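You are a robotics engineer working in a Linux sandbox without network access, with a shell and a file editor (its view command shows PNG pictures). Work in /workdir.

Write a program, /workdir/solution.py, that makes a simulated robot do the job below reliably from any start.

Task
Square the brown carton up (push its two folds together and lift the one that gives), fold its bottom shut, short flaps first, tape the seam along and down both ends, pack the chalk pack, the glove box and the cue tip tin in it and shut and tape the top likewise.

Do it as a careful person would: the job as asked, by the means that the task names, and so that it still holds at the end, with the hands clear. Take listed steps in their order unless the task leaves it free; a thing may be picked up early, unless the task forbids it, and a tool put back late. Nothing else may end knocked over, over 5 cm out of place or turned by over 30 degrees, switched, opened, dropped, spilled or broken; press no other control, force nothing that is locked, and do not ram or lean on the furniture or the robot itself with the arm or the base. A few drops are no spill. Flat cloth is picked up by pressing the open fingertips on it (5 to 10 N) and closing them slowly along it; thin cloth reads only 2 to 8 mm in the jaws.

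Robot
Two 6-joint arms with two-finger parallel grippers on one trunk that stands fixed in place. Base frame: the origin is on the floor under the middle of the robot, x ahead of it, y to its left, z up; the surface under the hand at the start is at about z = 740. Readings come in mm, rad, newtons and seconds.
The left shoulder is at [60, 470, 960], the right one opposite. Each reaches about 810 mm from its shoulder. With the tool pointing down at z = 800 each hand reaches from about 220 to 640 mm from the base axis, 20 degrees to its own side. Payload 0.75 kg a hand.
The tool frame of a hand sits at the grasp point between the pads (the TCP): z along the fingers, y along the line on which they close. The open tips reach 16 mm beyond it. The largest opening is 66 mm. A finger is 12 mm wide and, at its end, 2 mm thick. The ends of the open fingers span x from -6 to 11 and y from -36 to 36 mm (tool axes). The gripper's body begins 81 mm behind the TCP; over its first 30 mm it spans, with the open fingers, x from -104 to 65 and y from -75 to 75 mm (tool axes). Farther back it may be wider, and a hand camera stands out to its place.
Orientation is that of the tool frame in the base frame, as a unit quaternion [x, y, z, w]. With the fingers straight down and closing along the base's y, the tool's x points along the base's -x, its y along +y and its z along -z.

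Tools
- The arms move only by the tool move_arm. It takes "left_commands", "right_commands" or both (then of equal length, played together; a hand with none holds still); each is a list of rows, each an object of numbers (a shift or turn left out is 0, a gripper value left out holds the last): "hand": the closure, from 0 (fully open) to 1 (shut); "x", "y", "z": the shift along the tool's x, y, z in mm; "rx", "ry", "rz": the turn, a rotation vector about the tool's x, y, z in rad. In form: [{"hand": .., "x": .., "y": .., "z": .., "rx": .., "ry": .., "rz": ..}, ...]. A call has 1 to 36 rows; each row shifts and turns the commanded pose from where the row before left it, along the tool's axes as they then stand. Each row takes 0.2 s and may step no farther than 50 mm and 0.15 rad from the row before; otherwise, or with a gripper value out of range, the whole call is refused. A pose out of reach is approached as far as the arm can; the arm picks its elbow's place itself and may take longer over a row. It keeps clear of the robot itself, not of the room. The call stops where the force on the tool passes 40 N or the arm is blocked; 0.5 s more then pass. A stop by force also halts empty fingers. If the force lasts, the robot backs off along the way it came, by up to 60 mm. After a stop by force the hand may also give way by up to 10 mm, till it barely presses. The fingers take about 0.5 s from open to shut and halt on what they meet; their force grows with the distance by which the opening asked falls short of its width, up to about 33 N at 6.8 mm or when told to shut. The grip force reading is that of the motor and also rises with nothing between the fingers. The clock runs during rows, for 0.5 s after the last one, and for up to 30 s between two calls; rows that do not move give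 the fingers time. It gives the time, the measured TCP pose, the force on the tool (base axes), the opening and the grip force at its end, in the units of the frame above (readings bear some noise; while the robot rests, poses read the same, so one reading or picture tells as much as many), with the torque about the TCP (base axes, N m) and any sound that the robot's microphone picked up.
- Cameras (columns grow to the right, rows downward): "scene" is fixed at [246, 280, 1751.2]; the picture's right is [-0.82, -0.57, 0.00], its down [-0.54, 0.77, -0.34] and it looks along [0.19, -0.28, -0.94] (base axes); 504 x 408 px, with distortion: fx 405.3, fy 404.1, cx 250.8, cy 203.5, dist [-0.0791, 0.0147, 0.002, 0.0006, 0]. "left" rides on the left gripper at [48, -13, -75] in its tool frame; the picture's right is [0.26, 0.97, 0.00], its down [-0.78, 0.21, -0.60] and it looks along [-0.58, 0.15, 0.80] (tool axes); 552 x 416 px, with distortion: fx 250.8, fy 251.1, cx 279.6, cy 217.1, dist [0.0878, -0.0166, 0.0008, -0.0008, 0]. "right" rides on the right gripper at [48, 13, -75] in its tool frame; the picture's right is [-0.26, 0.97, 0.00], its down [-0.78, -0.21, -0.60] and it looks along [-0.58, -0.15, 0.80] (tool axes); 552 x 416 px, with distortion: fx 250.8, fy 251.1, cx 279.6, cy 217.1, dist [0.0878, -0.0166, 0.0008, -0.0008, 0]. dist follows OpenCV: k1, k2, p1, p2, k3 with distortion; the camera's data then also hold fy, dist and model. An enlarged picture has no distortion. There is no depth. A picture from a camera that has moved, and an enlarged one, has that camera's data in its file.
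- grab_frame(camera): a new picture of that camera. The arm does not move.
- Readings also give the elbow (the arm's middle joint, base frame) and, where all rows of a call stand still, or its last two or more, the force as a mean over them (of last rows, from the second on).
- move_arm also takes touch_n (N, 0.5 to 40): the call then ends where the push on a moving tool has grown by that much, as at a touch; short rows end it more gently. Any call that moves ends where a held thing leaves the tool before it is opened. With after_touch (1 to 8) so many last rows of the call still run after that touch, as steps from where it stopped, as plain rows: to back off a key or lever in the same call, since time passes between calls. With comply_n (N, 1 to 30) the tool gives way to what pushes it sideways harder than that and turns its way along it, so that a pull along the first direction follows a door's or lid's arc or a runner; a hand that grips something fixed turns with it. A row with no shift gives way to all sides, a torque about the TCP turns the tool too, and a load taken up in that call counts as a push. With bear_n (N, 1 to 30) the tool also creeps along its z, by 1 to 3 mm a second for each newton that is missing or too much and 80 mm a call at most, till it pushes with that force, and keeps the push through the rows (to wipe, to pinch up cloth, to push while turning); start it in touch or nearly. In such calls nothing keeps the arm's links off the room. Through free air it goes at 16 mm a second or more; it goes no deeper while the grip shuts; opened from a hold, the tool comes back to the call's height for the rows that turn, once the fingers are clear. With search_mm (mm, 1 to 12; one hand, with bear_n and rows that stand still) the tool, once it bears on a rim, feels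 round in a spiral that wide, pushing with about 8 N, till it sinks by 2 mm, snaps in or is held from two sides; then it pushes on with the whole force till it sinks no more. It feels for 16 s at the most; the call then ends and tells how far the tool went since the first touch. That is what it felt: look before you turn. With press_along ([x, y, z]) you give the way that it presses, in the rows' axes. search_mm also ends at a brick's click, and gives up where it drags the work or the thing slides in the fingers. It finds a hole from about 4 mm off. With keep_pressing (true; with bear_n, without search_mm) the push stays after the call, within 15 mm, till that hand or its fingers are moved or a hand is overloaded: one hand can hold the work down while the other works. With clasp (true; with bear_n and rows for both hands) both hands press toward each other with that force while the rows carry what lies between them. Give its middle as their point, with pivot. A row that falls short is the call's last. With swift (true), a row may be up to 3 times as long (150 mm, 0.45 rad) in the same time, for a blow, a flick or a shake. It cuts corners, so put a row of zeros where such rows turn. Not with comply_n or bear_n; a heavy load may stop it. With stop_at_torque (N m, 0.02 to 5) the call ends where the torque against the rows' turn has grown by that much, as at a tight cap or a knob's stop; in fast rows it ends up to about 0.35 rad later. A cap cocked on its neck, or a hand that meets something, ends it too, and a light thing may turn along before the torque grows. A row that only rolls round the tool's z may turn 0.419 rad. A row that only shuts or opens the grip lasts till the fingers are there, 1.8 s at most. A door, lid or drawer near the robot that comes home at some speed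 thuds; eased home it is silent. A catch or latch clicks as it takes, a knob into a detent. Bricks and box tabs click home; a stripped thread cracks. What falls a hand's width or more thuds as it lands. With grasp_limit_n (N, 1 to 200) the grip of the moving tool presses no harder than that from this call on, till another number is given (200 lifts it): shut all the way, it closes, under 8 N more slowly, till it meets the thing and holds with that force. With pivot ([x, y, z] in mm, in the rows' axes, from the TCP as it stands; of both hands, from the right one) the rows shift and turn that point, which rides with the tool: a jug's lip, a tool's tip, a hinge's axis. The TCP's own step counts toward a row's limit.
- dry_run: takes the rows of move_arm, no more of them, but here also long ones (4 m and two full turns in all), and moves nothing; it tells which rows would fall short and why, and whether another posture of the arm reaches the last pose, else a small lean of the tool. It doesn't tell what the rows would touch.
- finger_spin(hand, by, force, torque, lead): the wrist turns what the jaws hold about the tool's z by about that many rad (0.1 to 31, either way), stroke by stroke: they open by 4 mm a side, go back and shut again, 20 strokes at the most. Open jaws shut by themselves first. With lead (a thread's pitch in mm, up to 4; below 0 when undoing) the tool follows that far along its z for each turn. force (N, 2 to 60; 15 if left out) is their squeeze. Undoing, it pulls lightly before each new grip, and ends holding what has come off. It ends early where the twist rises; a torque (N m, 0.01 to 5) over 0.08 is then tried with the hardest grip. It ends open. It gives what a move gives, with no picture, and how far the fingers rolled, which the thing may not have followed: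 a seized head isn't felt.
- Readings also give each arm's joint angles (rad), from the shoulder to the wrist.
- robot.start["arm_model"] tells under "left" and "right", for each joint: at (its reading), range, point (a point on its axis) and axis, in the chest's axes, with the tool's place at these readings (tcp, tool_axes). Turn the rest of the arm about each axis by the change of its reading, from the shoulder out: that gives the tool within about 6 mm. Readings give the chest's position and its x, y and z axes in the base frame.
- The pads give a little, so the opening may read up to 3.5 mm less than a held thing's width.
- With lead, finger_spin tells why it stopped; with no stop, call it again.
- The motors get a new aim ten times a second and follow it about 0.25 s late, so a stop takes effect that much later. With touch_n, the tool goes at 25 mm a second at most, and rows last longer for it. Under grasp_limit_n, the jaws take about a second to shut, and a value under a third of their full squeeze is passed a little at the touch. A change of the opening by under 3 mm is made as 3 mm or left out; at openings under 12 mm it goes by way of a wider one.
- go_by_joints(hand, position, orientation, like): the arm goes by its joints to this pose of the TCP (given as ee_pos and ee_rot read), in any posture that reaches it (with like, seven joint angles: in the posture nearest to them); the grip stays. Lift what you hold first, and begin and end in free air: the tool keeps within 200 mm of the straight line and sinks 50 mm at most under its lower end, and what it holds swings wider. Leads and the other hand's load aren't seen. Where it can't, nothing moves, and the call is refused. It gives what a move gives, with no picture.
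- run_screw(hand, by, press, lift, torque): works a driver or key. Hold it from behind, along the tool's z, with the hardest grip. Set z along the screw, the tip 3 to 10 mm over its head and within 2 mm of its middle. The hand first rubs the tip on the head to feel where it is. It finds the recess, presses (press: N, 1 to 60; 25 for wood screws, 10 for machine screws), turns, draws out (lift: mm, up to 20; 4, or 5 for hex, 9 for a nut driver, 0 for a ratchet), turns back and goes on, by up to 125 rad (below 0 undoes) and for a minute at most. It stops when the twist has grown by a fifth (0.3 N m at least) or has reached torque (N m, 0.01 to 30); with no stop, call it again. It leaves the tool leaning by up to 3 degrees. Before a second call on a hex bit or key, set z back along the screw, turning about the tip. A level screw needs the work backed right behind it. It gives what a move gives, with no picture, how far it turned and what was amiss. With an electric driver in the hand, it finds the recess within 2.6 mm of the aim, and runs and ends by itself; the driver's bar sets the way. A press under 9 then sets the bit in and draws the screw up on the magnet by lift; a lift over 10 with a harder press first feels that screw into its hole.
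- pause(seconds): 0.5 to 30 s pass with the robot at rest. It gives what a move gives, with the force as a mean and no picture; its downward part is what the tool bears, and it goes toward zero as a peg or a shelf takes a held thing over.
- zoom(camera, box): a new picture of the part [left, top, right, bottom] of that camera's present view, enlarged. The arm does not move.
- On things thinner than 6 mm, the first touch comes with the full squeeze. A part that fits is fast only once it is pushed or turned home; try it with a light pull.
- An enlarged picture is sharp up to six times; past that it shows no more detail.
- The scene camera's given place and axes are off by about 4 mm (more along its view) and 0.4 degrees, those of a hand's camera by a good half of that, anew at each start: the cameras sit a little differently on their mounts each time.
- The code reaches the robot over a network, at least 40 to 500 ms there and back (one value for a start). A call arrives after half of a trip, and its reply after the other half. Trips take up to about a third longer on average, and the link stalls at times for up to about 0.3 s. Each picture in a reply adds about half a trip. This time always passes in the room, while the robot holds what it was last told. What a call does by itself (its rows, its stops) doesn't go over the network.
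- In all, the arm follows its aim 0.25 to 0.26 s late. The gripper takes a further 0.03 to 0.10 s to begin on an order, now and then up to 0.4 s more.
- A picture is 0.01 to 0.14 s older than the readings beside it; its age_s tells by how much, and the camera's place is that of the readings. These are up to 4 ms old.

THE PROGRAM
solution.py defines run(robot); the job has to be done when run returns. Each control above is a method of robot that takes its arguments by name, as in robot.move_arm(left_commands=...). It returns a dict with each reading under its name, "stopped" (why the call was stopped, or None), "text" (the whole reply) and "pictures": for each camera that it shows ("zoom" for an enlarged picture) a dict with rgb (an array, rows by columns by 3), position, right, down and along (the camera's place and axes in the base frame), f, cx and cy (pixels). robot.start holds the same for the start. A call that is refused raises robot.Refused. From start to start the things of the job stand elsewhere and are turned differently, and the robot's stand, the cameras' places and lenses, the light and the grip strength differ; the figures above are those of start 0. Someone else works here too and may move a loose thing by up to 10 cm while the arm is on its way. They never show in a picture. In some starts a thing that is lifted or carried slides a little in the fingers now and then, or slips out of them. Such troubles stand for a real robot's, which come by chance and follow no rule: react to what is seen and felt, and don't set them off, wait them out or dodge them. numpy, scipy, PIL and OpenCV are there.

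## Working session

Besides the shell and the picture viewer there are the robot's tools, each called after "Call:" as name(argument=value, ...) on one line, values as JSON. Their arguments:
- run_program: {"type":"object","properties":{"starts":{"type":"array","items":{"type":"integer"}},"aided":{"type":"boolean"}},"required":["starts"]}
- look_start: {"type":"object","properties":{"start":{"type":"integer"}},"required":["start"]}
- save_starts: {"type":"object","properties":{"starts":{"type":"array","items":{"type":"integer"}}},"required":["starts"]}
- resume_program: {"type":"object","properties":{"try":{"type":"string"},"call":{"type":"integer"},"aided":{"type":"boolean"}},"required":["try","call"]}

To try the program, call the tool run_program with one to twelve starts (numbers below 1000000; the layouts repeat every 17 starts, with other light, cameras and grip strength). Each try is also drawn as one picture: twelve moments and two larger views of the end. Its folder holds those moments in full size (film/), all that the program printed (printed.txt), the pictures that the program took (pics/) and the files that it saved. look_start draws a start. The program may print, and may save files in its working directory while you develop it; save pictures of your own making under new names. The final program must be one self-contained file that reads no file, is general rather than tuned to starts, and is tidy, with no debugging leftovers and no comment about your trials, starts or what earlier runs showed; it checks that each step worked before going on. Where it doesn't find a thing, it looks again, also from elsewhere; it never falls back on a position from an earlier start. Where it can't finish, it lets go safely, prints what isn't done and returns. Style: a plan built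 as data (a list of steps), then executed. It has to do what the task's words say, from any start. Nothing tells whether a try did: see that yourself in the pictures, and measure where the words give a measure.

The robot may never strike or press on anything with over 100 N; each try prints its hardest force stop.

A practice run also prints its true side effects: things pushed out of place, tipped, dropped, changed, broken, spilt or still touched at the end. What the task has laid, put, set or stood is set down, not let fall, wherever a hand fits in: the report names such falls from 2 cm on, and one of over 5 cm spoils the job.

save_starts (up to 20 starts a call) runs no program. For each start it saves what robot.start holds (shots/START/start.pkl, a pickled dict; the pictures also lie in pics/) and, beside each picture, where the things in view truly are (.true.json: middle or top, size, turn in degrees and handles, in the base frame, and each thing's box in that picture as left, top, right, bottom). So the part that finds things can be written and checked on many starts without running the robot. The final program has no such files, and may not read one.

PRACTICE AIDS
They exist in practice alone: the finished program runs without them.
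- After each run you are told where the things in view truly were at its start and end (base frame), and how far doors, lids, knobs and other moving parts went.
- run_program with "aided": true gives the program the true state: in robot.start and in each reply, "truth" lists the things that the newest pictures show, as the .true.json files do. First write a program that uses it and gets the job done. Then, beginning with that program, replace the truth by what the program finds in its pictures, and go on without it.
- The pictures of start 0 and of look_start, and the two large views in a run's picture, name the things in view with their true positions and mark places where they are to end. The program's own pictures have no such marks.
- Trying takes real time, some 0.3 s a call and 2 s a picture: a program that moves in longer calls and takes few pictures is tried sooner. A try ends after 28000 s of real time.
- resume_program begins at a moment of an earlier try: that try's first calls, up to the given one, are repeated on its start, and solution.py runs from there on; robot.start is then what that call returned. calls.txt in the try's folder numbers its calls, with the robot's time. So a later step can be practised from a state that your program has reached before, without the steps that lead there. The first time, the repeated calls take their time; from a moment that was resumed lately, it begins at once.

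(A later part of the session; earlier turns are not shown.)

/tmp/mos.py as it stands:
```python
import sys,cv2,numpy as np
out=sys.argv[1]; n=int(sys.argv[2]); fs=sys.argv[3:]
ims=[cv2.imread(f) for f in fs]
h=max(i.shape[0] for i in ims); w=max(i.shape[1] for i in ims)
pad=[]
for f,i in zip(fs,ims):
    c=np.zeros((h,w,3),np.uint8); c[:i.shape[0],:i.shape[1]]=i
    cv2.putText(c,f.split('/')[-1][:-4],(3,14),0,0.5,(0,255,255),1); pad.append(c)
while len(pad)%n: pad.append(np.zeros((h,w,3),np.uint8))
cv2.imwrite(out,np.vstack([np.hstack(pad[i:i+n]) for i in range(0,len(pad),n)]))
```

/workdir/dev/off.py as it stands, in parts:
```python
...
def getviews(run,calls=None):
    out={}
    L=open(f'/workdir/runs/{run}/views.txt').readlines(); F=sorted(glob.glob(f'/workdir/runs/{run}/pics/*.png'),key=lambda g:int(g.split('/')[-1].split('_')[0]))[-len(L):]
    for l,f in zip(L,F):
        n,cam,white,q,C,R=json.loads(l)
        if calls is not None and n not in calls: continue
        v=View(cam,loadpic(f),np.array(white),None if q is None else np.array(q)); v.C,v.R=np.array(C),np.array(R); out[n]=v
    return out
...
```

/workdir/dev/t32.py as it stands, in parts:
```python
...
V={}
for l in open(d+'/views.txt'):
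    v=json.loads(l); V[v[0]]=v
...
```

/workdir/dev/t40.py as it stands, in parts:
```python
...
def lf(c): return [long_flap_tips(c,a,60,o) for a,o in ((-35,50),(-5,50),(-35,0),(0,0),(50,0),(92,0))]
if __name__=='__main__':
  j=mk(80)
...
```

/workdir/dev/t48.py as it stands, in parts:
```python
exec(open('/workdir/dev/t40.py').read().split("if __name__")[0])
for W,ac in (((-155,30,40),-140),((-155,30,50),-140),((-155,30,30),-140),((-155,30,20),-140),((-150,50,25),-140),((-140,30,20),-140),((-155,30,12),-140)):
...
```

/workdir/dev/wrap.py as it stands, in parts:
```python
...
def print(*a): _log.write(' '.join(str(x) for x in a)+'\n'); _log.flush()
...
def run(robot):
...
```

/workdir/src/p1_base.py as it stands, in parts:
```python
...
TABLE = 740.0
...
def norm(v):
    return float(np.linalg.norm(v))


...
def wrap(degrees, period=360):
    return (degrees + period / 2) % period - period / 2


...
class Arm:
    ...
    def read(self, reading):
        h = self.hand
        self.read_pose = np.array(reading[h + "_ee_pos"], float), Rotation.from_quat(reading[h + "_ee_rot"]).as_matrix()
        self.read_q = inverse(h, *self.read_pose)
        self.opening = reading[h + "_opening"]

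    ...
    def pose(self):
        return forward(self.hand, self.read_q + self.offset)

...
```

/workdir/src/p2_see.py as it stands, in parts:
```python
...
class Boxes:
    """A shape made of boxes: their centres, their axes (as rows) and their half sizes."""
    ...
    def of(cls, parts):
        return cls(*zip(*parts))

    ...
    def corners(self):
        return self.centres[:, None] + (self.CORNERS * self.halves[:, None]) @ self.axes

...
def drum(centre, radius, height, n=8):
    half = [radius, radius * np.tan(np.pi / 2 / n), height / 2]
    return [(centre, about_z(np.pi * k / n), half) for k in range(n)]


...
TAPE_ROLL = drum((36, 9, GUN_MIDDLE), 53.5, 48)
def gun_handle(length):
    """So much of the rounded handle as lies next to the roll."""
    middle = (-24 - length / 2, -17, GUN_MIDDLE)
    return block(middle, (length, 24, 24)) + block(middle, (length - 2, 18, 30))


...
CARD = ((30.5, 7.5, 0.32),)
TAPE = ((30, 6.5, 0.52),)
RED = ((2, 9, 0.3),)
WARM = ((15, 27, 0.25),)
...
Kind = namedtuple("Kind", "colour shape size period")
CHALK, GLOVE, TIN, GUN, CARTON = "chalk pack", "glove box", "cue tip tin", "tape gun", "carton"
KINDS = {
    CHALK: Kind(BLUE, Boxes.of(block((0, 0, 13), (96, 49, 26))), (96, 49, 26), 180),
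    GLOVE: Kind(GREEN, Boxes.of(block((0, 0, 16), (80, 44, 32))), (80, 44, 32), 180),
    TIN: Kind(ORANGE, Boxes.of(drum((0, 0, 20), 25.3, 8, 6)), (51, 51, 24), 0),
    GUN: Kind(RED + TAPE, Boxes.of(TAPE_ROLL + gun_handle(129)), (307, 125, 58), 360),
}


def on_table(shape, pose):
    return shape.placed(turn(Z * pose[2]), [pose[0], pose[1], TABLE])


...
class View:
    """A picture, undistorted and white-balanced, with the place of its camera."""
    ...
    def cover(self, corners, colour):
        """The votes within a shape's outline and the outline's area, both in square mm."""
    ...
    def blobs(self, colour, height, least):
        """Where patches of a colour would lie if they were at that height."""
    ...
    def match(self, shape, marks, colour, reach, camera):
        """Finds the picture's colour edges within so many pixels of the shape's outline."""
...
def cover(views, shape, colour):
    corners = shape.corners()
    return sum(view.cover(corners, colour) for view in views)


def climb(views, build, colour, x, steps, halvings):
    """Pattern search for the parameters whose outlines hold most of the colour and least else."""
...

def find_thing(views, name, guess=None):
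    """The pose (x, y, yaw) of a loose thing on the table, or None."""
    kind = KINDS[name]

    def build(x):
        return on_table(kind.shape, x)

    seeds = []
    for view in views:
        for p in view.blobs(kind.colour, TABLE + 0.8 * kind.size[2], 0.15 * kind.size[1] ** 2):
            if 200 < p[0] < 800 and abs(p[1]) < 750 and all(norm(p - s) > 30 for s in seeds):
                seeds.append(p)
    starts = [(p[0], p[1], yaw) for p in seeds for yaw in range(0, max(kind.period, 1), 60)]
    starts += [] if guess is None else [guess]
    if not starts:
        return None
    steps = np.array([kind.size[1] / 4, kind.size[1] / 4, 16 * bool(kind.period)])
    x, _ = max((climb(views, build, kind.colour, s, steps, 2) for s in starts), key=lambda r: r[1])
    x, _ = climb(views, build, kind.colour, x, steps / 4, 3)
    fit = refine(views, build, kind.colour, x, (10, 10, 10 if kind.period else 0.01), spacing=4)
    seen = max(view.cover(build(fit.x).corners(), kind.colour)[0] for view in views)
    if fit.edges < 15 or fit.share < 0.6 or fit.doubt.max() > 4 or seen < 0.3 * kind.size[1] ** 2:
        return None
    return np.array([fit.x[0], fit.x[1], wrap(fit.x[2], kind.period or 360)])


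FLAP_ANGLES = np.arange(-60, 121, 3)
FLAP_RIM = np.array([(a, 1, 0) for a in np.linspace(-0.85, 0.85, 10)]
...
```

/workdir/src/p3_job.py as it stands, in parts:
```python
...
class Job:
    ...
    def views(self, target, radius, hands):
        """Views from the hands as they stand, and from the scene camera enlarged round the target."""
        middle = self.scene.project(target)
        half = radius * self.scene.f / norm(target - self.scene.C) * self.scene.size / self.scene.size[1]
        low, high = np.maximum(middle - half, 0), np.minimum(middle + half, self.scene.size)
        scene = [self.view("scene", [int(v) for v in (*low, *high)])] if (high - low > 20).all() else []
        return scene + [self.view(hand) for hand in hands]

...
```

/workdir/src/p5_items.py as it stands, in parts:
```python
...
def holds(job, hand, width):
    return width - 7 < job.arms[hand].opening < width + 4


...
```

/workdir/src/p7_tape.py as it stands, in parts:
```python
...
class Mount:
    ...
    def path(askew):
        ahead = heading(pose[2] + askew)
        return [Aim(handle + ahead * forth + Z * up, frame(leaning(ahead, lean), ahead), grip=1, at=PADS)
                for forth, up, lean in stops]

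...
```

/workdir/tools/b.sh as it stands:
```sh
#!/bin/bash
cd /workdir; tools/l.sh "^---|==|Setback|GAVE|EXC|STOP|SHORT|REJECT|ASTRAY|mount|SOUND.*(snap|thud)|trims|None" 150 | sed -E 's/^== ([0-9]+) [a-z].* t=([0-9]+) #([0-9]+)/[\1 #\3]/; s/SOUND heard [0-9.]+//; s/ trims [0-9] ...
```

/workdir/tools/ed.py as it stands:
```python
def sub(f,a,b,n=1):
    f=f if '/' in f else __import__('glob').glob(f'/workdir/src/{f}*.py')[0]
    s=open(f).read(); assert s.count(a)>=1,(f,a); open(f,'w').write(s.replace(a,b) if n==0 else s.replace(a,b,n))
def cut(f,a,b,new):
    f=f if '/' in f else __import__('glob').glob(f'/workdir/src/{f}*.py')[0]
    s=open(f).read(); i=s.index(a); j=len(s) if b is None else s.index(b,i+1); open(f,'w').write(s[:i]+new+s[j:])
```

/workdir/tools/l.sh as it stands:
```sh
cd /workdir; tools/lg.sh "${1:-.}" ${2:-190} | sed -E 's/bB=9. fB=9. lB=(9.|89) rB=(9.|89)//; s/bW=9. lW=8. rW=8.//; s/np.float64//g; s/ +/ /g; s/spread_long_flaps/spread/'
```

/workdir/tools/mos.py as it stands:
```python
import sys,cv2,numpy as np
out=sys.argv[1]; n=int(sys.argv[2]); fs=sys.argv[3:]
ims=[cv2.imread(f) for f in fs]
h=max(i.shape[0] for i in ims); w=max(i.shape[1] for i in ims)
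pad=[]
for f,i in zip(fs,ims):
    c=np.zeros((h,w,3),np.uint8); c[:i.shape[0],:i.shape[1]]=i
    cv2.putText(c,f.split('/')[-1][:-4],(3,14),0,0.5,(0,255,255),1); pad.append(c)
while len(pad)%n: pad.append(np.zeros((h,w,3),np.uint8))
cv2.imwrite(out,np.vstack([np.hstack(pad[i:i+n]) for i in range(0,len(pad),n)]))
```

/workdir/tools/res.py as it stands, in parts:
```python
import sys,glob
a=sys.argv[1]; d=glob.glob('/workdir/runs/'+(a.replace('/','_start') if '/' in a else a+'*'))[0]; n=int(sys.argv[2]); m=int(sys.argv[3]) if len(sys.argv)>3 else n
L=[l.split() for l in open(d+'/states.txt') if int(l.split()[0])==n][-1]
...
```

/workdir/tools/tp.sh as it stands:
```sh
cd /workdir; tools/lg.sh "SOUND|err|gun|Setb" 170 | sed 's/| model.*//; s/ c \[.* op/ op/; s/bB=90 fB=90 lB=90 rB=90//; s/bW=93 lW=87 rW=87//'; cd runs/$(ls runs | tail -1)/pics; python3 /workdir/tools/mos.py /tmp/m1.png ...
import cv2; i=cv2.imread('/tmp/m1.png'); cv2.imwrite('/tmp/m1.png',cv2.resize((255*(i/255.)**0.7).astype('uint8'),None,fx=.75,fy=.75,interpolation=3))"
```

```bash
cd /workdir && tools/b.sh
```

```text
19:50:07 
--- runs/078_start0 [0 #0] 
ASTRAY left #13 [2.8 2.3 -9.1] 1.1 [-39 43 63 -43 59 -54] 
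ASTRAY left #19 [1.4 0.2 -9.2] 1.2 [-54 31 68 -8 47 -136] res 0.21 [1 #81] [2 #118] [3 #140] [4 #154] [5 #168] [6 #195] mount droop 63 n19 s0.58 d1.3 op 21.6 rip, snap [7 #228] [8 #237] [9 #245] [10 #263] [11 #282] 
ASTRAY left #306 [0.4 -1.6 -8.9] 1.3 [-61 44 47 18 85 78] [12 #307] 
ASTRAY left #336 [0.5 -1 -10.5] 1.3 [-61 44 47 18 84 78] [13 #337] 
ASTRAY left #362 [-0.5 -0.1 -9.7] 1.6 [-61 45 46 18 85 78] [14 #363] [15 #391] [16 #418] mount droop 64 n16 s0.57 d1.3 op 21.6 rip, rip, snap [17 #451] [18 #460] [19 #468] == end t=918 #469 
--- runs/078_start15 [0 #0] 
carton #80 [461.1 -53.7 0.1 2 0 0 0 0 ] n377 s1.00 d2.9 err None bW=178 lW=2 res 0.19 [1 #80] [2 #121] [3 #143] [4 #157] [5 #171] [6 #198] mount droop 77 n70 s0.99 d0.6 op 21.8 snap [7 #231] [8 #240] [9 #256] [10 #274] [11 #288] [12 #313] [13 #343] [14 #369] [15 #397] [16 #424] mount droop 78 n75 s0.95 d0.6 op 21.8 snap [17 #457] [18 #466] [19 #474] == end t=900 #475 
--- runs/078_start16 [0 #0] 
ASTRAY left #15 [1.8 0 -9 ] 1.0 [-42 45 59 -42 59 -57] 
ASTRAY left #17 [-0.7 1.4 -10.2] 1.3 [-57 34 63 -6 50 -137] 
ASTRAY left #19 [-0.8 0.3 -9.9] 0.7 [-65 31 79 15 32 -150] res 0.21 [1 #80] [2 #117] [3 #139] [4 #154] [5 #168] [6 #195] mount droop 79 n68 s0.97 d0.6 op 21.6 snap [7 #227] [8 #235] [9 #251] [10 #269] [11 #283] chalk pack #295 None n21 s0.50 d0.7 err None [520.0, 397.0, 753.0] chalk pack #306 None n19 s0.45 d0.6 err None [520.0, 397.0, 753.0] chalk pack #317 None n21 s0.50 d0.6 err None [520.0, 397.0, 753.0] chalk pack #328 None n22 s0.51 d0.6 err None [520.0, 397.0, 753.0] chalk pack #339 None n21 s0.48 d0.6 err None [520.0, 397.0, 753.0] 
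Setback while trying to pack the chalk pack: the chalk pack could not be taken chalk pack #368 None n22 s0.46 d0.6 err None [520.0, 397.0, 753.0] 
ASTRAY left #391 [2.4 -0.9 -10.9] 1.4 [-60 44 46 16 88 82] [12 #392] 
ASTRAY left #421 [2.1 0.5 -10.2] 1.3 [-60 45 45 15 89 83] [13 #422] 
ASTRAY left #447 [2.7 -0.3 -10.4] 1.0 [-60 45 44 15 89 83] [14 #448] [15 #476] [16 #503] mount droop 78 n25 s0.81 d1.6 op 21.6 rip, snap [17 #535] [18 #543] [19 #551] == end t=887 #552 
--- runs/078_start2 [0 #0] 
ASTRAY left #17 [-3.8 -2.7 -10.1] 0.9 [-57 40 54 -6 53 -138] 
ASTRAY left #19 [1 -0.1 -9.3] 0.9 [-65 35 72 14 35 -148] res 0.25 [1 #80] [2 #100] [3 #122] [4 #137] [5 #151] [6 #178] tape gun #190 None n55 s0.70 d0.5 err None [582.0, -485.0, 769.0] mount droop 78 n16 s0.55 d1.4 op 21.8 snap [7 #210] 
ASTRAY right #211 [1.1 0.8 -10.3] 1.7 [-8 29 52 14 85 145] [8 #218] [9 #226] [10 #244] [11 #258] chalk pack #270 None n25 s0.60 d0.7 err None [570.0, 246.0, 753.0] chalk pack #281 None n21 s0.48 d0.7 err None [570.0, 246.0, 753.0] chalk pack #292 None n22 s0.50 d0.7 err None [570.0, 246.0, 753.0] chalk pack #303 None n23 s0.52 d0.6 err None [570.0, 246.0, 753.0] chalk pack #314 None n22 s0.50 d0.7 err None [570.0, 246.0, 753.0] 
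Setback while trying to pack the chalk pack: the chalk pack could not be taken chalk pack #332 None n21 s0.49 d0.6 err None [570.0, 246.0, 753.0] chalk pack #343 None n22 s0.50 d0.7 err None [570.0, 246.0, 753.0] chalk pack #354 None n22 s0.54 d0.6 err None [570.0, 246.0, 753.0] chalk pack #365 None n22 s0.51 d0.7 err None [570.0, 246.0, 753.0] chalk pack #376 None n22 s0.51 d0.6 err None [570.0, 246.0, 753.0] 
Setback while trying to pack the chalk pack: the chalk pack could not be taken GAVE UP 
--- runs/078_start7 [0 #0] 
carton #82 [338.6 1.7 2.6 2 0 0 0 0 ] n144 s0.99 d2.9 err None bW=178 lW=2 rW=2 res 0.16 [1 #82] [2 #119] [3 #141] [4 #155] [5 #169] [6 #196] tape gun #208 None n71 s0.66 d0.6 err None [437.0, -422.0, 769.0] mount droop 77 n19 s0.83 d1.4 op 21.8 snap [7 #228] [8 #236] [9 #252] [10 #270] [11 #284] 
STOP 621.3 stopped in row 5 (left hand): the held thing left the tool; the commanded pose is now the measured one 
Setback while trying to pack the chalk pack: a move was stopped: stopped in row 5 (left hand): the held thing left the tool; the commanded pose is now 
ASTRAY left #330 [0.3 1.4 -10 ] 1.4 [-60 42 50 17 86 83] [12 #331] [13 #361] [14 #387] [15 #415] [16 #442] tape gun #454 None n72 s0.70 d0.6 err None [449.0, -425.0, 769.0] mount droop 78 n45 s0.90 d0.8 op 21.8 snap [17 #474] tape gun #485 None n116 s0.56 d1.8 err None [447.0, -423.0, 769.0] tape gun #488 None n46 s0.49 d4.1 err None [447.0, -423.0, 769.0] tape gun #497 None n38 s0.45 d4.0 err None [447.0, -423.0, 769.0] [18 #509] [19 #517] == end t=1072 #518 
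--- runs/078_start8 [0 #0] 
carton #4 [453.7 -43.3 -0.6 2 0 0 0 0 ] n200 s1.00 d2.9 err None bW=178 rW=2 res 0.18 [1 #80] [2 #212] 
carton #220 [527.7 -50.8 0.6 2 0 0 0 0 ] n33 s0.89 d10.0 REJECT err [72.7 4.2 0.6] bW=178 lW=2 rW=2 [3 #239] [4 #253] [5 #267] [6 #294] mount droop 72 n21 s0.72 d1.6 op 21.8 snap [7 #327] [8 #336] [9 #344] 
carton #352 [335.7 -107.4 0.5 90.7 90 90 90 90 ] n44 s0.98 d1.9 REJECT err [1.7 0.3 0.5] [10 #367] [11 #381] 
ASTRAY left #405 [0 1.2 -9.8] 1.5 [-62 43 49 18 85 82] [12 #406] 
ASTRAY left #435 [-1 1.6 -10.3] 1.3 [-62 43 49 17 85 82] [13 #436] 
ASTRAY left #461 [-0.1 -0.1 -10.3] 1.1 [-61 42 50 17 84 82] [14 #462] [15 #490] [16 #517] mount droop 72 n23 s0.68 d1.6 op 21.8 snap [17 #550] [18 #559] [19 #567] == end t=991 #568 
```

```bash
cd /workdir && sed -n '/^== 6/,/^== 7/p;/^== 16/,/^== 17/p' runs/078_start0/log.txt | grep -E "roll|SOUND|mount" | cut -c1-110; echo; sed -n '/^== 1 /,/^== 2/p' runs/078_start8/log.txt | cut -c1-110 | grep -v "cue tip\|glove"; echo; sed -n '/^== 11 /,/^== 12/p' runs/078_start7/log.txt | cut -c1-150; sed -n '296,312p' runs/078_start7/calls.txt | cut -c1-120
```

```text
  mount droop 63 n19 s0.58 d1.3 op 21.6
  roll (134, -40, 15) [-1.1 -2.  -2.4] [-1.4 -1.7 -3.5] 21.6
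  SOUND heard 401.1 rip, rip, rip, rip
  roll (65, 12, 38) [-6.1 -4.9 -1.5] [-1.4 -1.6 -3.5] 22.6
  SOUND heard 408.7 rip
  SOUND heard 413.5 rip, rip, rip, rip
  roll (-70, 12, 44) [ 0.4 -4.7 -1. ] [ 0.4  0.9 -6.3] 22.6
  SOUND heard 424.3 rip, rip
  roll (-126, -44, 55) [0.8 0.1 1.5] [3.  0.2 1.3] 23.0
  SOUND heard 428.1 rip, snap
  roll (-126, -44, 33) [-3.   2.3  3.6] [3.1 0.6 1.3] 23.0
  roll (-155, 30, 40) [ 2.4 -4.4 -2.2] [3.1 1.  1.3] 22.6
  mount droop 64 n16 s0.57 d1.3 op 21.6
  roll (134, -40, 15) [ 2.4 -1.3 -4. ] [-2.7 -1.8 -3.7] 21.6
  SOUND heard 840.9 rip, rip, rip, rip
  roll (65, 12, 38) [-0.3 -2.6 -1.6] [-2.6 -1.9 -3.8] 22.6
  SOUND heard 853.3 rip, rip, rip, rip
  roll (-70, 12, 44) [ 0.7 -1.7 -0.8] [ 0.4  1.8 -5.8] 22.6
  SOUND heard 864.1 rip, rip
  roll (-126, -44, 55) [2.1 1.9 3.1] [ 0.9 -1.5  1. ] 22.8
  SOUND heard 867.9 rip, rip, snap
  roll (-126, -44, 33) [-1.2  5.6  3.3] [ 1.  -1.5  0.9] 22.8
  roll (-155, 30, 40) [ 5.7 -2.3  0.6] [ 0.7 -1.2  1.1] 22.6

== 1 clear the work area t=118 #80
  chalk pack #83 [619.3 196.8  71.5] n148 s0.97 d2.1 err [3.3 3.8 0.5] 
  chalk pack #100 [619.6 196.6  71.5] n154 s0.97 d2.0 err [3.6 3.6 0.5] 
  chalk pack #103 [616.5 194.2  71.6] n103 s0.97 d0.8 err [0.5 1.2 0.6] 
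  chalk pack #106 [615.7 194.2  71.6] n106 s0.98 d0.5 err [-0.3  1.2  0.6] 
  chalk pack #110 [531.4 225.1  71.5] n104 s0.90 d1.8 err [1.4 2.1 0.5] 
  chalk pack #113 [531.1 225.2  71.6] n110 s1.00 d0.9 err [1.1 2.2 0.6] 
  chalk pack #116 [531.2 224.   71.7] n114 s1.00 d0.6 err [1.2 1.  0.7] 
  chalk pack #127 [399.7 369.5  -0.6] n118 s0.93 d1.7 err [-1.3  2.5  0.4] 
  chalk pack #130 [400.8 366.7  -0. ] n122 s0.88 d0.7 err [-0.2 -0.3  1. ] 
  chalk pack #133 [400.8 366.4   0.1] n138 s0.91 d0.5 err [-0.2 -0.6  1.1] 
  chalk pack #144 [395.9 369.9  -0.8] n116 s0.94 d1.7 err [-1.1  1.9  0.2] 
  chalk pack #147 [397.  367.1  -0.1] n124 s0.89 d0.7 err [ 0.  -0.9  0.9] 
  chalk pack #150 [396.9 367.   -0.1] n130 s0.90 d0.5 err [-0.1 -1.   0.9] 
  chalk pack #161 [396.  368.6  -0.9] n116 s0.94 d1.7 err [-1.   2.6  0.1] 
  chalk pack #164 [397.2 366.3  -0.3] n126 s0.90 d0.8 err [0.2 0.3 0.7] 
  chalk pack #167 [397.2 366.   -0.1] n139 s0.91 d0.5 err [ 0.2 -0.   0.9] 
  chalk pack #178 [397.4 368.8  -1.4] n116 s0.93 d1.7 err [-1.6  1.8 -0.4] 
  chalk pack #181 [398.7 366.2  -0.7] n123 s0.89 d0.7 err [-0.3 -0.8  0.3] 
  chalk pack #184 [398.7 366.   -0.6] n137 s0.90 d0.5 err [-0.3 -1.   0.4] 
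  chalk pack #195 [397.1 368.8  -0.9] n118 s0.94 d1.7 err [-0.9  2.8  0.1] 
  chalk pack #198 [398.1 366.1  -0.3] n126 s0.89 d0.7 err [0.1 0.1 0.7] 
  chalk pack #201 [397.9 365.9  -0.2] n135 s0.91 d0.5 err [-0.1 -0.1  0.8] 
  chalk pack #212 [396.9 367.3  -0.8] n117 s0.94 d1.7 err [-1.1  2.3  0.2] 
== 2 square the carton up t=298 #212

== 11 pack the chalk pack t=599 #284
  carton #287 [404.7 -16.2   0.7  87.3 -24.1   0.9 -22.7   0.8] n277 s0.97 d1.3  err [-2.  -2.9 -0.3]  bB=90 rB=90 bt=-24 ft=-23 bW=93 rW=87
  cue tip tin #290 [522.5 219.5  -0. ] n54 s0.98 d1.8 err [ 3.5 -6.5 -0. ] 
  glove box #290 [521.4 399.7 -60.2] n156 s1.00 d2.0 err [ 3.4 -3.3 -0.2] 
  chalk pack #290 [435.  290.8  19.1] n119 s1.00 d1.6 err [ 4.  -5.2  0.1] 
  chalk pack #293 [435.5 290.1  18.7] n102 s0.98 d0.8 err [ 4.5 -5.9 -0.3] 
  chalk pack #296 [434.7 290.   18.7] n86 s0.96 d0.4 err [ 3.7 -6.  -0.3] 
  STOP 621.3 stopped in row 5 (left hand): the held thing left the tool; the commanded pose is now the measured one
Setback while trying to pack the chalk pack: a move was stopped: stopped in row 5 (left hand): the held thing left the tool; the commanded pose is now
  carton #309 [404.2 -16.3   0.6  87.3 -23.7   0.7 -22.6   1.3] n268 s0.96 d1.3  err [-2.5 -3.  -0.4]  bB=90 rB=90 bt=-24 ft=-23 bW=93 lW=87 rW=87
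  cue tip tin #312 [522.7 219.3   0. ] n54 s0.98 d1.8 err [ 3.7 -6.7  0. ] 
  glove box #312 [521.7 399.5 -60.2] n156 s1.00 d2.0 err [ 3.7 -3.5 -0.2] 
  chalk pack #312 [428.2 315.1  20.3] n136 s0.96 d1.6 err [ 4.2 -4.9  0.3] 
  chalk pack #315 [428.5 314.   19.6] n105 s0.95 d0.8 err [ 4.5 -6.  -0.4] 
  chalk pack #318 [427.8 313.9  19.6] n88 s0.93 d0.4 err [ 3.8 -6.1 -0.4] 
  carton #325 [403.6 -15.1   0.7  87.6 -24.5   0.5 -20.1   1.4] n158 s0.93 d1.8  err [-3.1 -1.9 -0.3]  bB=90 fB=90 lB=90 rB=90 bt=-24 ft=-23 bW=93 lW=
  ASTRAY left #330 [  0.3   1.4 -10. ] 1.4 [-60.  42.  50.  17.  86.  83.]
== 12 pack the glove box t=680 #331
296 613.5 s grab_frame
297 614.7 s move_arm
298 616.5 s move_arm
299 618.8 s move_arm
300 621.3 s move_arm
301 624.5 s move_arm
302 626.1 s move_arm
303 629.4 s move_arm
304 631.0 s move_arm
305 633.3 s move_arm
306 637.6 s move_arm
307 638.0 s zoom
308 638.5 s grab_frame
309 639.1 s grab_frame
310 641.7 s move_arm
311 642.0 s zoom
312 642.5 s grab_frame
```

```bash
cd /workdir && cat > tools/pic.py <<'E'
import sys,glob,json,subprocess
# pic.py RUN/START cols call...   -> /tmp/m.png with the pictures of these calls
d='/workdir/runs/'+sys.argv[1].replace('/','_start')
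V=[json.loads(l) for l in open(d+'/views.txt')]
P=sorted(glob.glob(d+'/pics/*.png'),key=lambda f:int(f.split('/')[-1].split('_')[0]))
P=[p for p in P if not p.split('/')[-1].startswith('000')]
num=lambda f:int(f.split('/')[-1].split('_')[0])
calls={int(l.split()[0]):l for l in open(d+'/calls.txt') if l.split()[0].isdigit()}
print(len(V),len(P),[ (v[0],v[1]) for v in V[-3:]],[p.split('/')[-1] for p in P[-4:]])
E
python3 tools/pic.py 078/2; ls runs/078_start2/pics | grep png | awk -F_ '$1>=262 && $1<=285' | tr '\n' ' '; sed -n '262,272p' runs/078_start2/calls.txt | cut -c1-80
```

```text
202 202 [(376, 'left'), (380, 'scene'), (381, 'left')] ['417_zoom.png', '418_left.png', '422_zoom.png', '423_left.png']
264_zoom.png 265_left.png 266_right.png 268_zoom.png 269_left.png 270_right.png 276_zoom.png 277_left.png 278_right.png 279_zoom.png 280_left.png 281_right.png 282_zoom.png 283_left.png 284_right.png 262 451.0 s move_arm
263 451.1 s zoom
264 451.2 s grab_frame
265 454.2 s move_arm
266 454.3 s zoom
267 454.3 s grab_frame
268 455.6 s move_arm
269 455.6 s zoom
270 455.7 s grab_frame
271 457.2 s move_arm
272 460.2 s move_arm
```

```bash
cd /workdir && cat > tools/pic.py <<'E'
import sys,glob,json,subprocess
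# pic.py RUN/START cols call...   -> /tmp/m.png with the pictures of these calls
def pics(run):
    d='/workdir/runs/'+run.replace('/','_start')
    V=[json.loads(l) for l in open(d+'/views.txt')]
    num=lambda f:int(f.split('/')[-1].split('_')[0])
    P=[p for p in sorted(glob.glob(d+'/pics/*.png'),key=num) if num(p)][-len(V):]
    return {v[0]:(p,v) for v,p in zip(V,P)}
if __name__=='__main__':
    L=[]; D=pics(sys.argv[1])
    for a in sys.argv[3:]:
        if ':' in a: D=pics(a.split(':')[0]); a=a.split(':')[1]
        L.append(D[int(a)][0])
    subprocess.run(['python3','/workdir/tools/mos.py','/tmp/m.png',sys.argv[2]]+L)
E
python3 tools/pic.py 078/2 3 267 269 270 078/7:484 485 488; ls dev | tr '\n' ' '; cat dev/vw.py 2>/dev/null | head -20
```

```text
a.py cal1.py cal2.py cal3.py e1.py e10.py e11.py e12.py e13.py e14.py e15.py e16.py e17.py e18.py e19.py e2.py e20.py e3.py e4.py e5.py e6.py e7.py e8.py e9.py g.py g2.py gun1.py ident.py ident2.py kin.py lib0.py lib1.py off.py p7_old.py pk.py resume.py see1.py st.py steps1.py t1.py t10.py t11.py t12.py t13.py t14.py t15.py t16.py t17.py t18.py t19.py t2.py t20.py t21.py t22.py t23.py t24.py t25.py t3.py t30.py t31.py t32.py t33.py t34.py t4.py t40.py t41.py t42.py t43.py t44.py t45.py t46.py t47.py t48.py t5.py t6.py t7.py t8.py t9.py tm.py tm2.py v.py vis.py wrap.py x1.py x10.py x2.py x3.py x4.py x5.py x6.py x7.py x8.py x9.py y.py z.py 
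```

View /tmp/m.png

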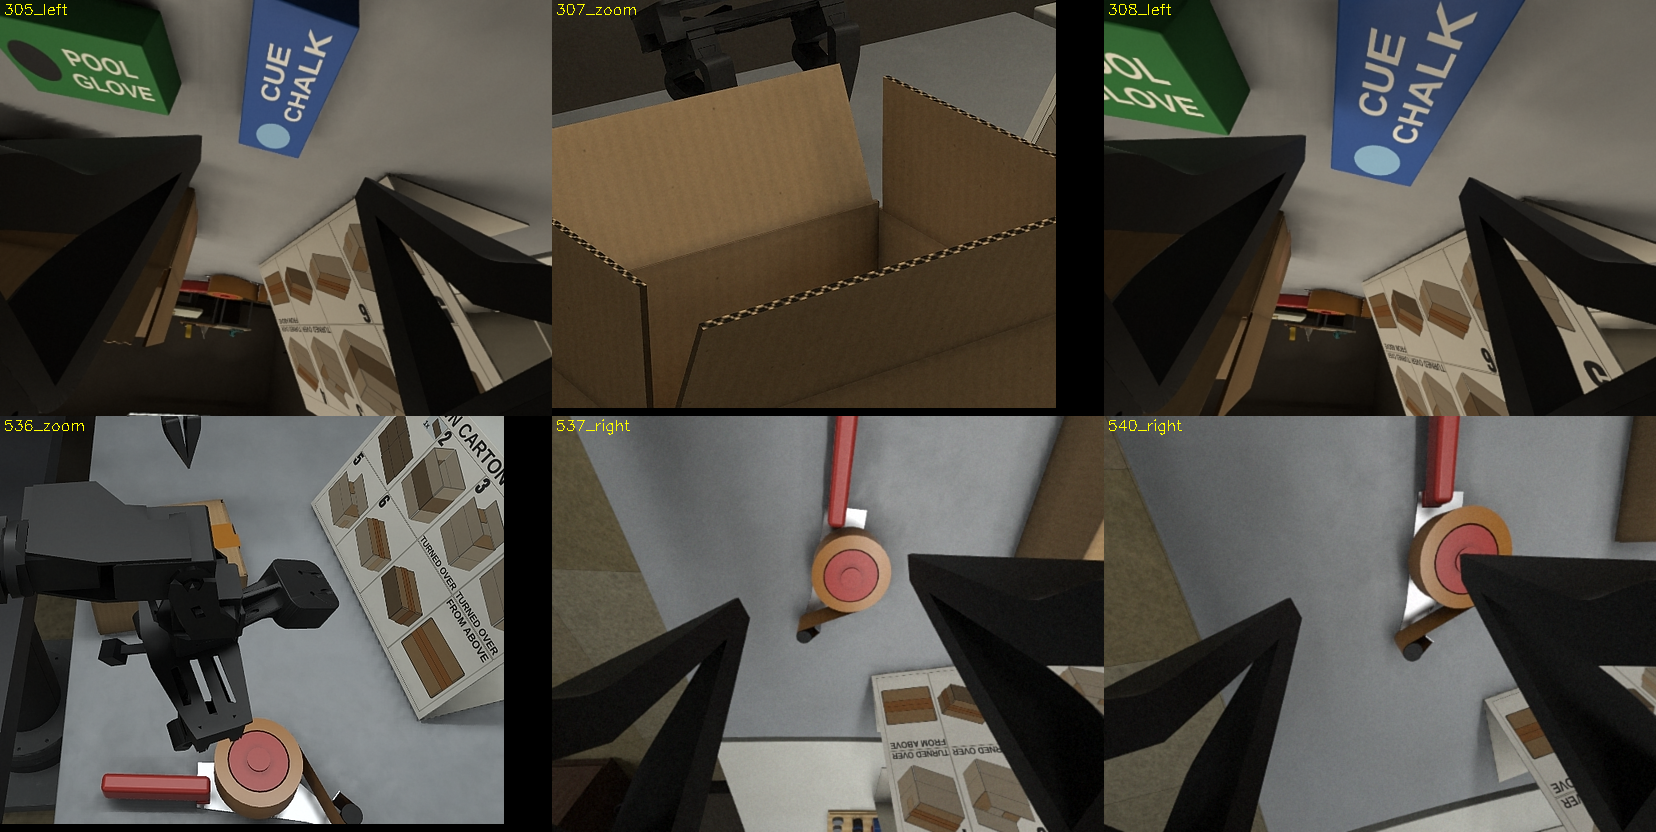

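```bash
cd /workdir && cat > dev/ld.py <<'E'
exec(open('/workdir/dev/t40.py').read().split("if __name__")[0])
import sys,json,re,glob
sys.path.insert(0,'/workdir/tools'); from pic import pics
np.set_printoptions(precision=1)
def load(D,n):
    p,v=D[n]; d=json.load(open(p[:-3]+'json')); d['rgb']=cv2.imread(p)[...,::-1]
    w=View(v[1],d,np.array(v[2]),None); w.C,w.R=np.array(v[4]),np.array(v[5]); return w
def looks(run,name):
    D=pics(run)
    for l in open('/workdir/runs/'+run.replace('/','_start')+'/log.txt'):
        m=re.match(r'\s*%s #(\d+) (None|\[[^\]]*\]).*err (None \[[^\]]*\]|None|\[[^\]]*\])'%name,l)
        if m:
            n=int(m[1]); f=lambda s:np.array(s.strip('[]').replace(',',' ').split(),float)
            x=None if m[2]=='None' else f(m[2]); t=x-f(m[3]) if x is not None and m[3][0]=='[' else f(m[3][5:]) if len(m[3])>5 else None
            yield n,[load(D,k) for k in (n-1,n) if k in D],x,t
E
cat > dev/t49.py <<'E'
exec(open('/workdir/dev/ld.py').read())
_r=refine; L=[0]
def refine(*a,**k): L[0]=_r(*a,**k); return L[0]
run=sys.argv[1]; last=None; K=KINDS[GUN]; out=''
for n,views,x,t in looks(run,'tape gun'):
    out+=f'{run} {n} '
    for col in (RED+TAPE,RED+((30,6.5,0.38),),WARM):
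        KINDS[GUN]=K._replace(colour=col); y=find_thing(views,GUN,last); f=L[0]
        v,a=views[-1].cover(on_table(K.shape,f.x).corners(),col)
        out+=f"| {'ok  ' if y is not None else 'NONE'} n{f.edges:3d} s{f.share:.2f} d{f.doubt.max():.1f} c{v/max(a,1):.2f} {(f.x-t)[:2].round() if t is not None else ''}"
    out+='\n'; last=x if x is not None else last
print(out,end='')
E
for r in 078/7 078/2 078/0 078/16; do python3 dev/t49.py $r > /tmp/o_${r/\//_}.txt & done; wait; cat /tmp/o_078_*.txt
```

```text
078/0 201 | ok   n215 s0.82 d1.6 c0.57 [1. 4.]| ok   n269 s0.85 d1.5 c0.78 [1. 4.]| ok   n280 s0.87 d1.5 c0.84 [0. 4.]
078/0 204 | ok   n211 s0.80 d1.1 c0.43 [0. 2.]| ok   n264 s0.84 d1.0 c0.69 [-0.  2.]| ok   n278 s0.85 d1.0 c0.90 [-1.  3.]
078/0 207 | ok   n172 s0.82 d0.6 c0.43 [0. 1.]| ok   n199 s0.82 d0.7 c0.54 [1. 2.]| ok   n215 s0.81 d0.6 c0.71 [1. 2.]
078/0 237 | ok   n231 s0.82 d1.7 c0.52 [0. 4.]| ok   n280 s0.80 d1.5 c0.76 [2. 3.]| ok   n316 s0.88 d1.5 c0.84 [1. 4.]
078/0 424 | ok   n235 s0.82 d1.7 c0.52 [0. 4.]| ok   n298 s0.83 d1.5 c0.76 [1. 4.]| ok   n315 s0.89 d1.5 c0.84 [1. 5.]
078/0 427 | ok   n236 s0.83 d1.1 c0.40 [0. 3.]| ok   n289 s0.88 d1.1 c0.66 [0. 3.]| ok   n316 s0.88 d1.0 c0.90 [0. 3.]
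078/0 430 | ok   n183 s0.84 d0.6 c0.43 [0. 1.]| ok   n233 s0.90 d0.6 c0.52 [0. 1.]| NONE n 44 s0.76 d4.2 c0.55 [-266.  -96.]
078/0 460 | ok   n247 s0.84 d1.7 c0.51 [0. 4.]| ok   n295 s0.83 d1.5 c0.76 [2. 3.]| ok   n317 s0.89 d1.5 c0.84 [1. 4.]
078/16 201 | ok   n248 s0.91 d1.5 c0.61 [ 2. -4.]| ok   n292 s0.88 d1.4 c0.87 [ 3. -4.]| ok   n308 s0.91 d1.4 c0.93 [ 2. -4.]
078/16 204 | ok   n143 s0.75 d1.1 c0.39 [ 2. -4.]| ok   n171 s0.78 d1.0 c0.63 [ 1. -3.]| ok   n204 s0.83 d1.0 c0.89 [ 2. -3.]
078/16 207 | ok   n125 s0.70 d0.6 c0.46 [ 2. -3.]| NONE n 21 s0.84 d4.4 c0.36 [-178.  331.]| NONE n 22 s0.79 d4.8 c0.39 [-182.  329.]
078/16 235 | ok   n245 s0.91 d1.5 c0.60 [ 3. -4.]| ok   n292 s0.89 d1.4 c0.87 [ 3. -4.]| ok   n304 s0.92 d1.4 c0.92 [ 3. -4.]
078/16 509 | ok   n242 s0.91 d1.5 c0.59 [ 3. -4.]| ok   n282 s0.88 d1.4 c0.86 [ 4. -4.]| ok   n298 s0.92 d1.4 c0.92 [ 3. -4.]
078/16 512 | ok   n160 s0.81 d1.1 c0.38 [ 2. -4.]| ok   n204 s0.82 d1.0 c0.64 [ 1. -4.]| ok   n238 s0.86 d0.9 c0.90 [ 1. -4.]
078/16 515 | ok   n129 s0.71 d0.6 c0.46 [ 2. -3.]| NONE n 17 s0.77 d4.9 c0.37 [-186.  322.]| NONE n 15 s0.79 d6.9 c0.39 [-181.  327.]
078/16 543 | ok   n246 s0.90 d1.5 c0.61 [ 3. -4.]| ok   n299 s0.88 d1.4 c0.87 [ 4. -4.]| ok   n316 s0.91 d1.4 c0.92 [ 3. -4.]
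078/2 184 | ok   n144 s0.80 d1.6 c0.75 [ 2. -1.]| ok   n 97 s0.78 d2.1 c0.52 [-146.  367.]| NONE n 24 s0.50 d3.8 c0.45 [-147.  369.]
078/2 187 | ok   n117 s0.72 d1.0 c0.36 [ 1. -1.]| ok   n162 s0.80 d0.9 c0.72 [ 0. -1.]| ok   n180 s0.83 d0.9 c0.89 [ 0. -2.]
078/2 190 | NONE n 53 s0.62 d0.5 c0.49 [ 1. -4.]| NONE n 78 s0.69 d0.6 c0.63 [ 3. -3.]| NONE n 18 s0.56 d2.9 c0.47 [-329. -139.]
078/2 218 | ok   n138 s0.71 d1.6 c0.74 [ 3. -1.]| ok   n 90 s0.76 d2.1 c0.50 [-164.  372.]| ok   n 88 s0.71 d2.1 c0.51 [-164.  371.]
078/7 202 | ok   n105 s0.80 d1.6 c0.33 [-2. -5.]| ok   n158 s0.86 d1.5 c0.55 [-2. -5.]| ok   n241 s0.85 d1.3 c0.88 [-2. -5.]
078/7 205 | ok   n 93 s0.76 d1.1 c0.32 [-3. -5.]| NONE n  5 s0.83 d8.3 c0.53 [-176.  397.]| ok   n168 s0.80 d0.9 c0.88 [-3. -5.]
078/7 208 | NONE n 58 s0.57 d0.6 c0.45 [-3. -3.]| NONE n  1 s1.00 d9.2 c0.39 [-154.  322.]| NONE n  0 s0.00 d10.0 c0.44 [-163.  306.]
078/7 236 | ok   n114 s0.72 d1.7 c0.37 [-1. -5.]| ok   n192 s0.86 d1.5 c0.60 [-2. -6.]| ok   n269 s0.83 d1.4 c0.88 [-1. -5.]
078/7 448 | ok   n113 s0.78 d1.9 c0.41 [ 1. -6.]| ok   n182 s0.88 d1.5 c0.61 [-2. -6.]| ok   n266 s0.87 d1.4 c0.88 [-1. -5.]
078/7 451 | ok   n 96 s0.66 d1.1 c0.41 [-2. -6.]| ok   n 46 s0.81 d2.1 c0.56 [-38. 303.]| ok   n181 s0.72 d0.9 c0.88 [-3. -6.]
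078/7 454 | NONE n 82 s0.73 d0.6 c0.58 [-2. -9.]| NONE n 39 s0.85 d4.1 c0.08 [-102.  298.]| ok   n 42 s0.88 d3.8 c0.12 [-101.  291.]
078/7 482 | ok   n100 s0.61 d1.8 c0.39 [11. -7.]| ok   n213 s0.85 d1.5 c0.59 [-2. -5.]| ok   n283 s0.85 d1.4 c0.88 [-2. -5.]
078/7 485 | ok   n127 s0.63 d1.6 c0.44 [ 23. -10.]| ok   n216 s0.89 d1.5 c0.59 [-2. -5.]| ok   n280 s0.85 d1.4 c0.88 [-2. -5.]
078/7 488 | NONE n 46 s0.49 d4.1 c0.00 [-50. 388.]| ok   n 68 s0.75 d2.4 c0.48 [-45. 289.]| ok   n 68 s0.72 d2.4 c0.50 [-45. 289.]
078/7 491 | ok   n129 s0.72 d1.5 c0.76 [ 0. -5.]| ok   n192 s0.73 d1.4 c0.81 [-0. -5.]| ok   n210 s0.69 d1.3 c0.85 [-0. -5.]
078/7 494 | ok   n101 s0.68 d1.1 c0.41 [-3. -6.]| ok   n 28 s0.68 d2.7 c0.44 [-63. 353.]| ok   n188 s0.70 d0.9 c0.88 [-3. -6.]
078/7 497 | NONE n 38 s0.45 d4.0 c0.00 [-50. 388.]| NONE n 37 s0.84 d4.1 c0.12 [-102.  304.]| NONE n 11 s0.69 d7.4 c0.42 [-114.  374.]
078/7 509 | ok   n119 s0.80 d1.9 c0.39 [ 1. -6.]| ok   n183 s0.87 d1.5 c0.59 [-1. -5.]| ok   n270 s0.88 d1.3 c0.88 [-1. -5.]
```

```bash
cd /workdir && python3 - <<'E'
exec(open('tools/ed.py').read())
sub('p2','TAPE = ((30, 6.5, 0.52),)\n','')
sub('p2','''    GUN: Kind(RED + TAPE, Boxes.of(TAPE_ROLL + gun_handle(129)), (307, 125, 58), 360),
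}
''','''    GUN: Kind(WARM, Boxes.of(TAPE_ROLL + gun_handle(129)), (307, 125, 58), 360),
}
# The tape roll's colour is too like the card's to search by, so the gun is sought by its red hub and handle.
SOUGHT = {**KINDS, GUN: Kind(RED, Boxes.of(drum((36, 9, 50), 38, 6) + gun_handle(129)), (240, 76, 58), 360)}
''')
cut('p2','def find_thing(','FLAP_ANGLES =','''def search(views, kind, guess):
    """The rough pose at which a kind of thing explains most of its colour, or None."""
    def build(x):
        return on_table(kind.shape, x)

    seeds = []
    for view in views:
        for p in view.blobs(kind.colour, TABLE + 0.8 * kind.size[2], 0.15 * kind.size[1] ** 2):
            if 200 < p[0] < 800 and abs(p[1]) < 750 and all(norm(p - s) > 30 for s in seeds):
                seeds.append(p)
    starts = [(p[0], p[1], yaw) for p in seeds for yaw in range(0, max(kind.period, 1), 60)]
    starts += [] if guess is None else [guess]
    if not starts:
        return None
    steps = np.array([kind.size[1] / 4, kind.size[1] / 4, 16 * bool(kind.period)])
    x, _ = max((climb(views, build, kind.colour, s, steps, 2) for s in starts), key=lambda r: r[1])
    return climb(views, build, kind.colour, x, steps / 4, 3)[0]


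def find_thing(views, name, guess=None):
    """The pose (x, y, yaw) of a loose thing on the table, or None."""
    kind, x = KINDS[name], search(views, SOUGHT[name], guess)
    if x is None:
        return None
    fit = refine(views, lambda x: on_table(kind.shape, x), kind.colour, x, (10, 10, 10 if kind.period else 0.01), spacing=4)
    seen = max(view.cover(on_table(kind.shape, fit.x).corners(), kind.colour)[0] for view in views)
    if fit.edges < 15 or fit.share < 0.6 or fit.doubt.max() > 4 or seen < 0.3 * SOUGHT[name].size[1] ** 2:
        return None
    return np.array([fit.x[0], fit.x[1], wrap(fit.x[2], kind.period or 360)])


def has_moved(views, name, pose, tolerance):
    """Whether views from close by show a thing away from its pose; a rough look decides where no fit holds."""
    seen = find_thing(views, name, pose)
    seen = search(views, SOUGHT[name], pose) if seen is None else seen
    return seen is None or norm(seen[:2] - pose[:2]) > tolerance or abs(wrap(seen[2] - pose[2], KINDS[name].period or 1)) > 10


''')
E
grep -n "TAPE\b" src/*.py; cat > dev/t49.py <<'E'
exec(open('/workdir/dev/ld.py').read())
_r=refine; L=[0]
def refine(*a,**k): L[0]=_r(*a,**k); return L[0]
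run=sys.argv[1]; out=''
for name in sys.argv[2].split(','):
  last=None; s=''
  for n,views,x,t in looks(run,name):
    y=find_thing(views,name,last); f=L[0]; r=search(views,SOUGHT[name],last)
    if t is None: continue
    e=(f.x-t)[:2]; er=(r-t)[:2] if r is not None else [99,99]
    if name==GUN or y is None or norm(er)>8: s+=f" {n}:{'' if y is not None else 'NONE'}n{f.edges}s{f.share*100:.0f}e{norm(e):.0f}r{norm(er):.0f}"
    last=x if x is not None else last
  out+=f'{run} {name[:3]}{s}\n'
print(out,end='')
E
for r in 078/7 078/2 078/0 078/16 078/8 078/15 074/3 074/6 074/12 070/1; do python3 dev/t49.py $r "tape gun,chalk pack,glove box,cue tip tin" > /tmp/o_${r/\//_}.txt & done; wait; cat /tmp/o_07*.txt | grep ":"; nproc
```

```text
070/1 tap 167:n253s79e2r4 170:n263s75e4r4 197:n281s80e2r2 400:n277s80e2r3 403:n241s73e3r3 430:n310s79e1r2
074/12 tap 179:n310s86e7r5 182:n224s81e4r4 212:n324s87e7r7 402:n324s88e7r6 405:n237s82e5r5 435:n323s87e7r7
074/3 tap 199:n335s92e7r5 202:n250s86e6r5 232:n367s94e7r6 255:n380s92e6r5 258:n241s84e6r5 288:n387s91e6r5 327:n392s92e6r5 330:n256s86e6r5 360:n355s89e8r5 538:n352s89e7r7 541:n264s86e6r4 571:n359s89e8r5
074/6 tap 192:n367s90e8r7 195:n266s83e9r7 225:n358s89e7r6 248:n355s88e8r5 251:n279s84e9r7 281:n362s89e8r6 453:n361s89e8r8 456:n319s86e9r8 486:n353s87e8r6
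074/6 cha 330:n114s100e8r9
074/6 glo 109:n62s100e8r8
078/0 tap 201:n280s87e4r4 204:n277s85e3r3 207:n215s82e2r2 237:n317s89e5r4 424:n316s89e5r3 427:n316s88e3r2 430:n238s84e2r3 460:n316s89e4r3
078/15 tap 204:n337s82e5r5 207:n261s74e4r3 210:n221s80e5r4 240:n356s84e5r5 430:n353s84e5r5 433:n266s78e5r5 436:n227s80e7r3 466:n353s85e4r4
078/16 tap 201:n308s91e5r5 204:n203s83e3r5 207:n151s70e5r5 235:n304s92e5r4 509:n299s92e5r6 512:n238s86e4r5 515:n158s71e5r5 543:n317s91e5r7
078/16 cha 117:n98s97e9r9 289:n84s100e9r8 292:n53s93e5r12 295:NONEn21s50e19r18 300:n84s100e9r8 306:NONEn19s45e17r16 317:NONEn21s50e17r16 322:n84s100e9r8 325:n38s83e13r15 328:NONEn22s51e16r16 333:n84s100e9r8 336:n53s91e5r12 339:NONEn25s43e8r10 354:n56s97e6r13 357:n27s63e17r16 362:n84s100e9r8 365:n59s100e6r11 368:NONEn22s46e9r11 376:n54s93e6r13
078/2 tap 184:n200s85e3r3 187:n180s83e2r3 190:n103s77e4r8 218:n195s83e3r5
078/2 cha 267:n48s98e7r12 270:NONEn25s60e20r20 278:n40s80e7r11 281:NONEn21s48e22r22 289:n59s98e2r11 292:NONEn22s50e11r13 300:n60s98e2r11 303:NONEn23s52e13r16 311:n45s98e8r12 314:NONEn22s50e15r16 329:n45s96e8r12 332:NONEn21s49e23r23 340:n60s97e2r11 343:NONEn22s50e14r16 351:n42s89e8r12 354:NONEn22s54e29r27 362:n59s98e2r11 365:NONEn22s51e14r15 373:n42s89e8r12 376:NONEn22s51e13r14
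078/7 tap 202:n241s85e5r4 205:n169s80e6r4 208:n159s69e6r2 236:n269s83e5r4 448:n266s87e6r4 451:n180s72e6r4 454:n164s65e6r3 482:n283s85e5r4 485:n280s85e6r3 488:n117s80e6r7 491:n212s70e5r3 494:n186s69e7r4 497:n166s61e5r3 509:n270s88e5r3
078/7 glo 344:n94s78e9r8
078/7 cue 371:n48s91e9r9 374:n41s89e8r9
078/8 tap 300:n246s85e5r8 303:n183s83e4r5 306:n138s84e5r7 336:n245s85e5r7 523:n244s85e5r9 526:n181s82e4r5 529:n136s81e5r7 559:n242s84e5r9
078/8 cha 393:n71s99e1r8
2
```

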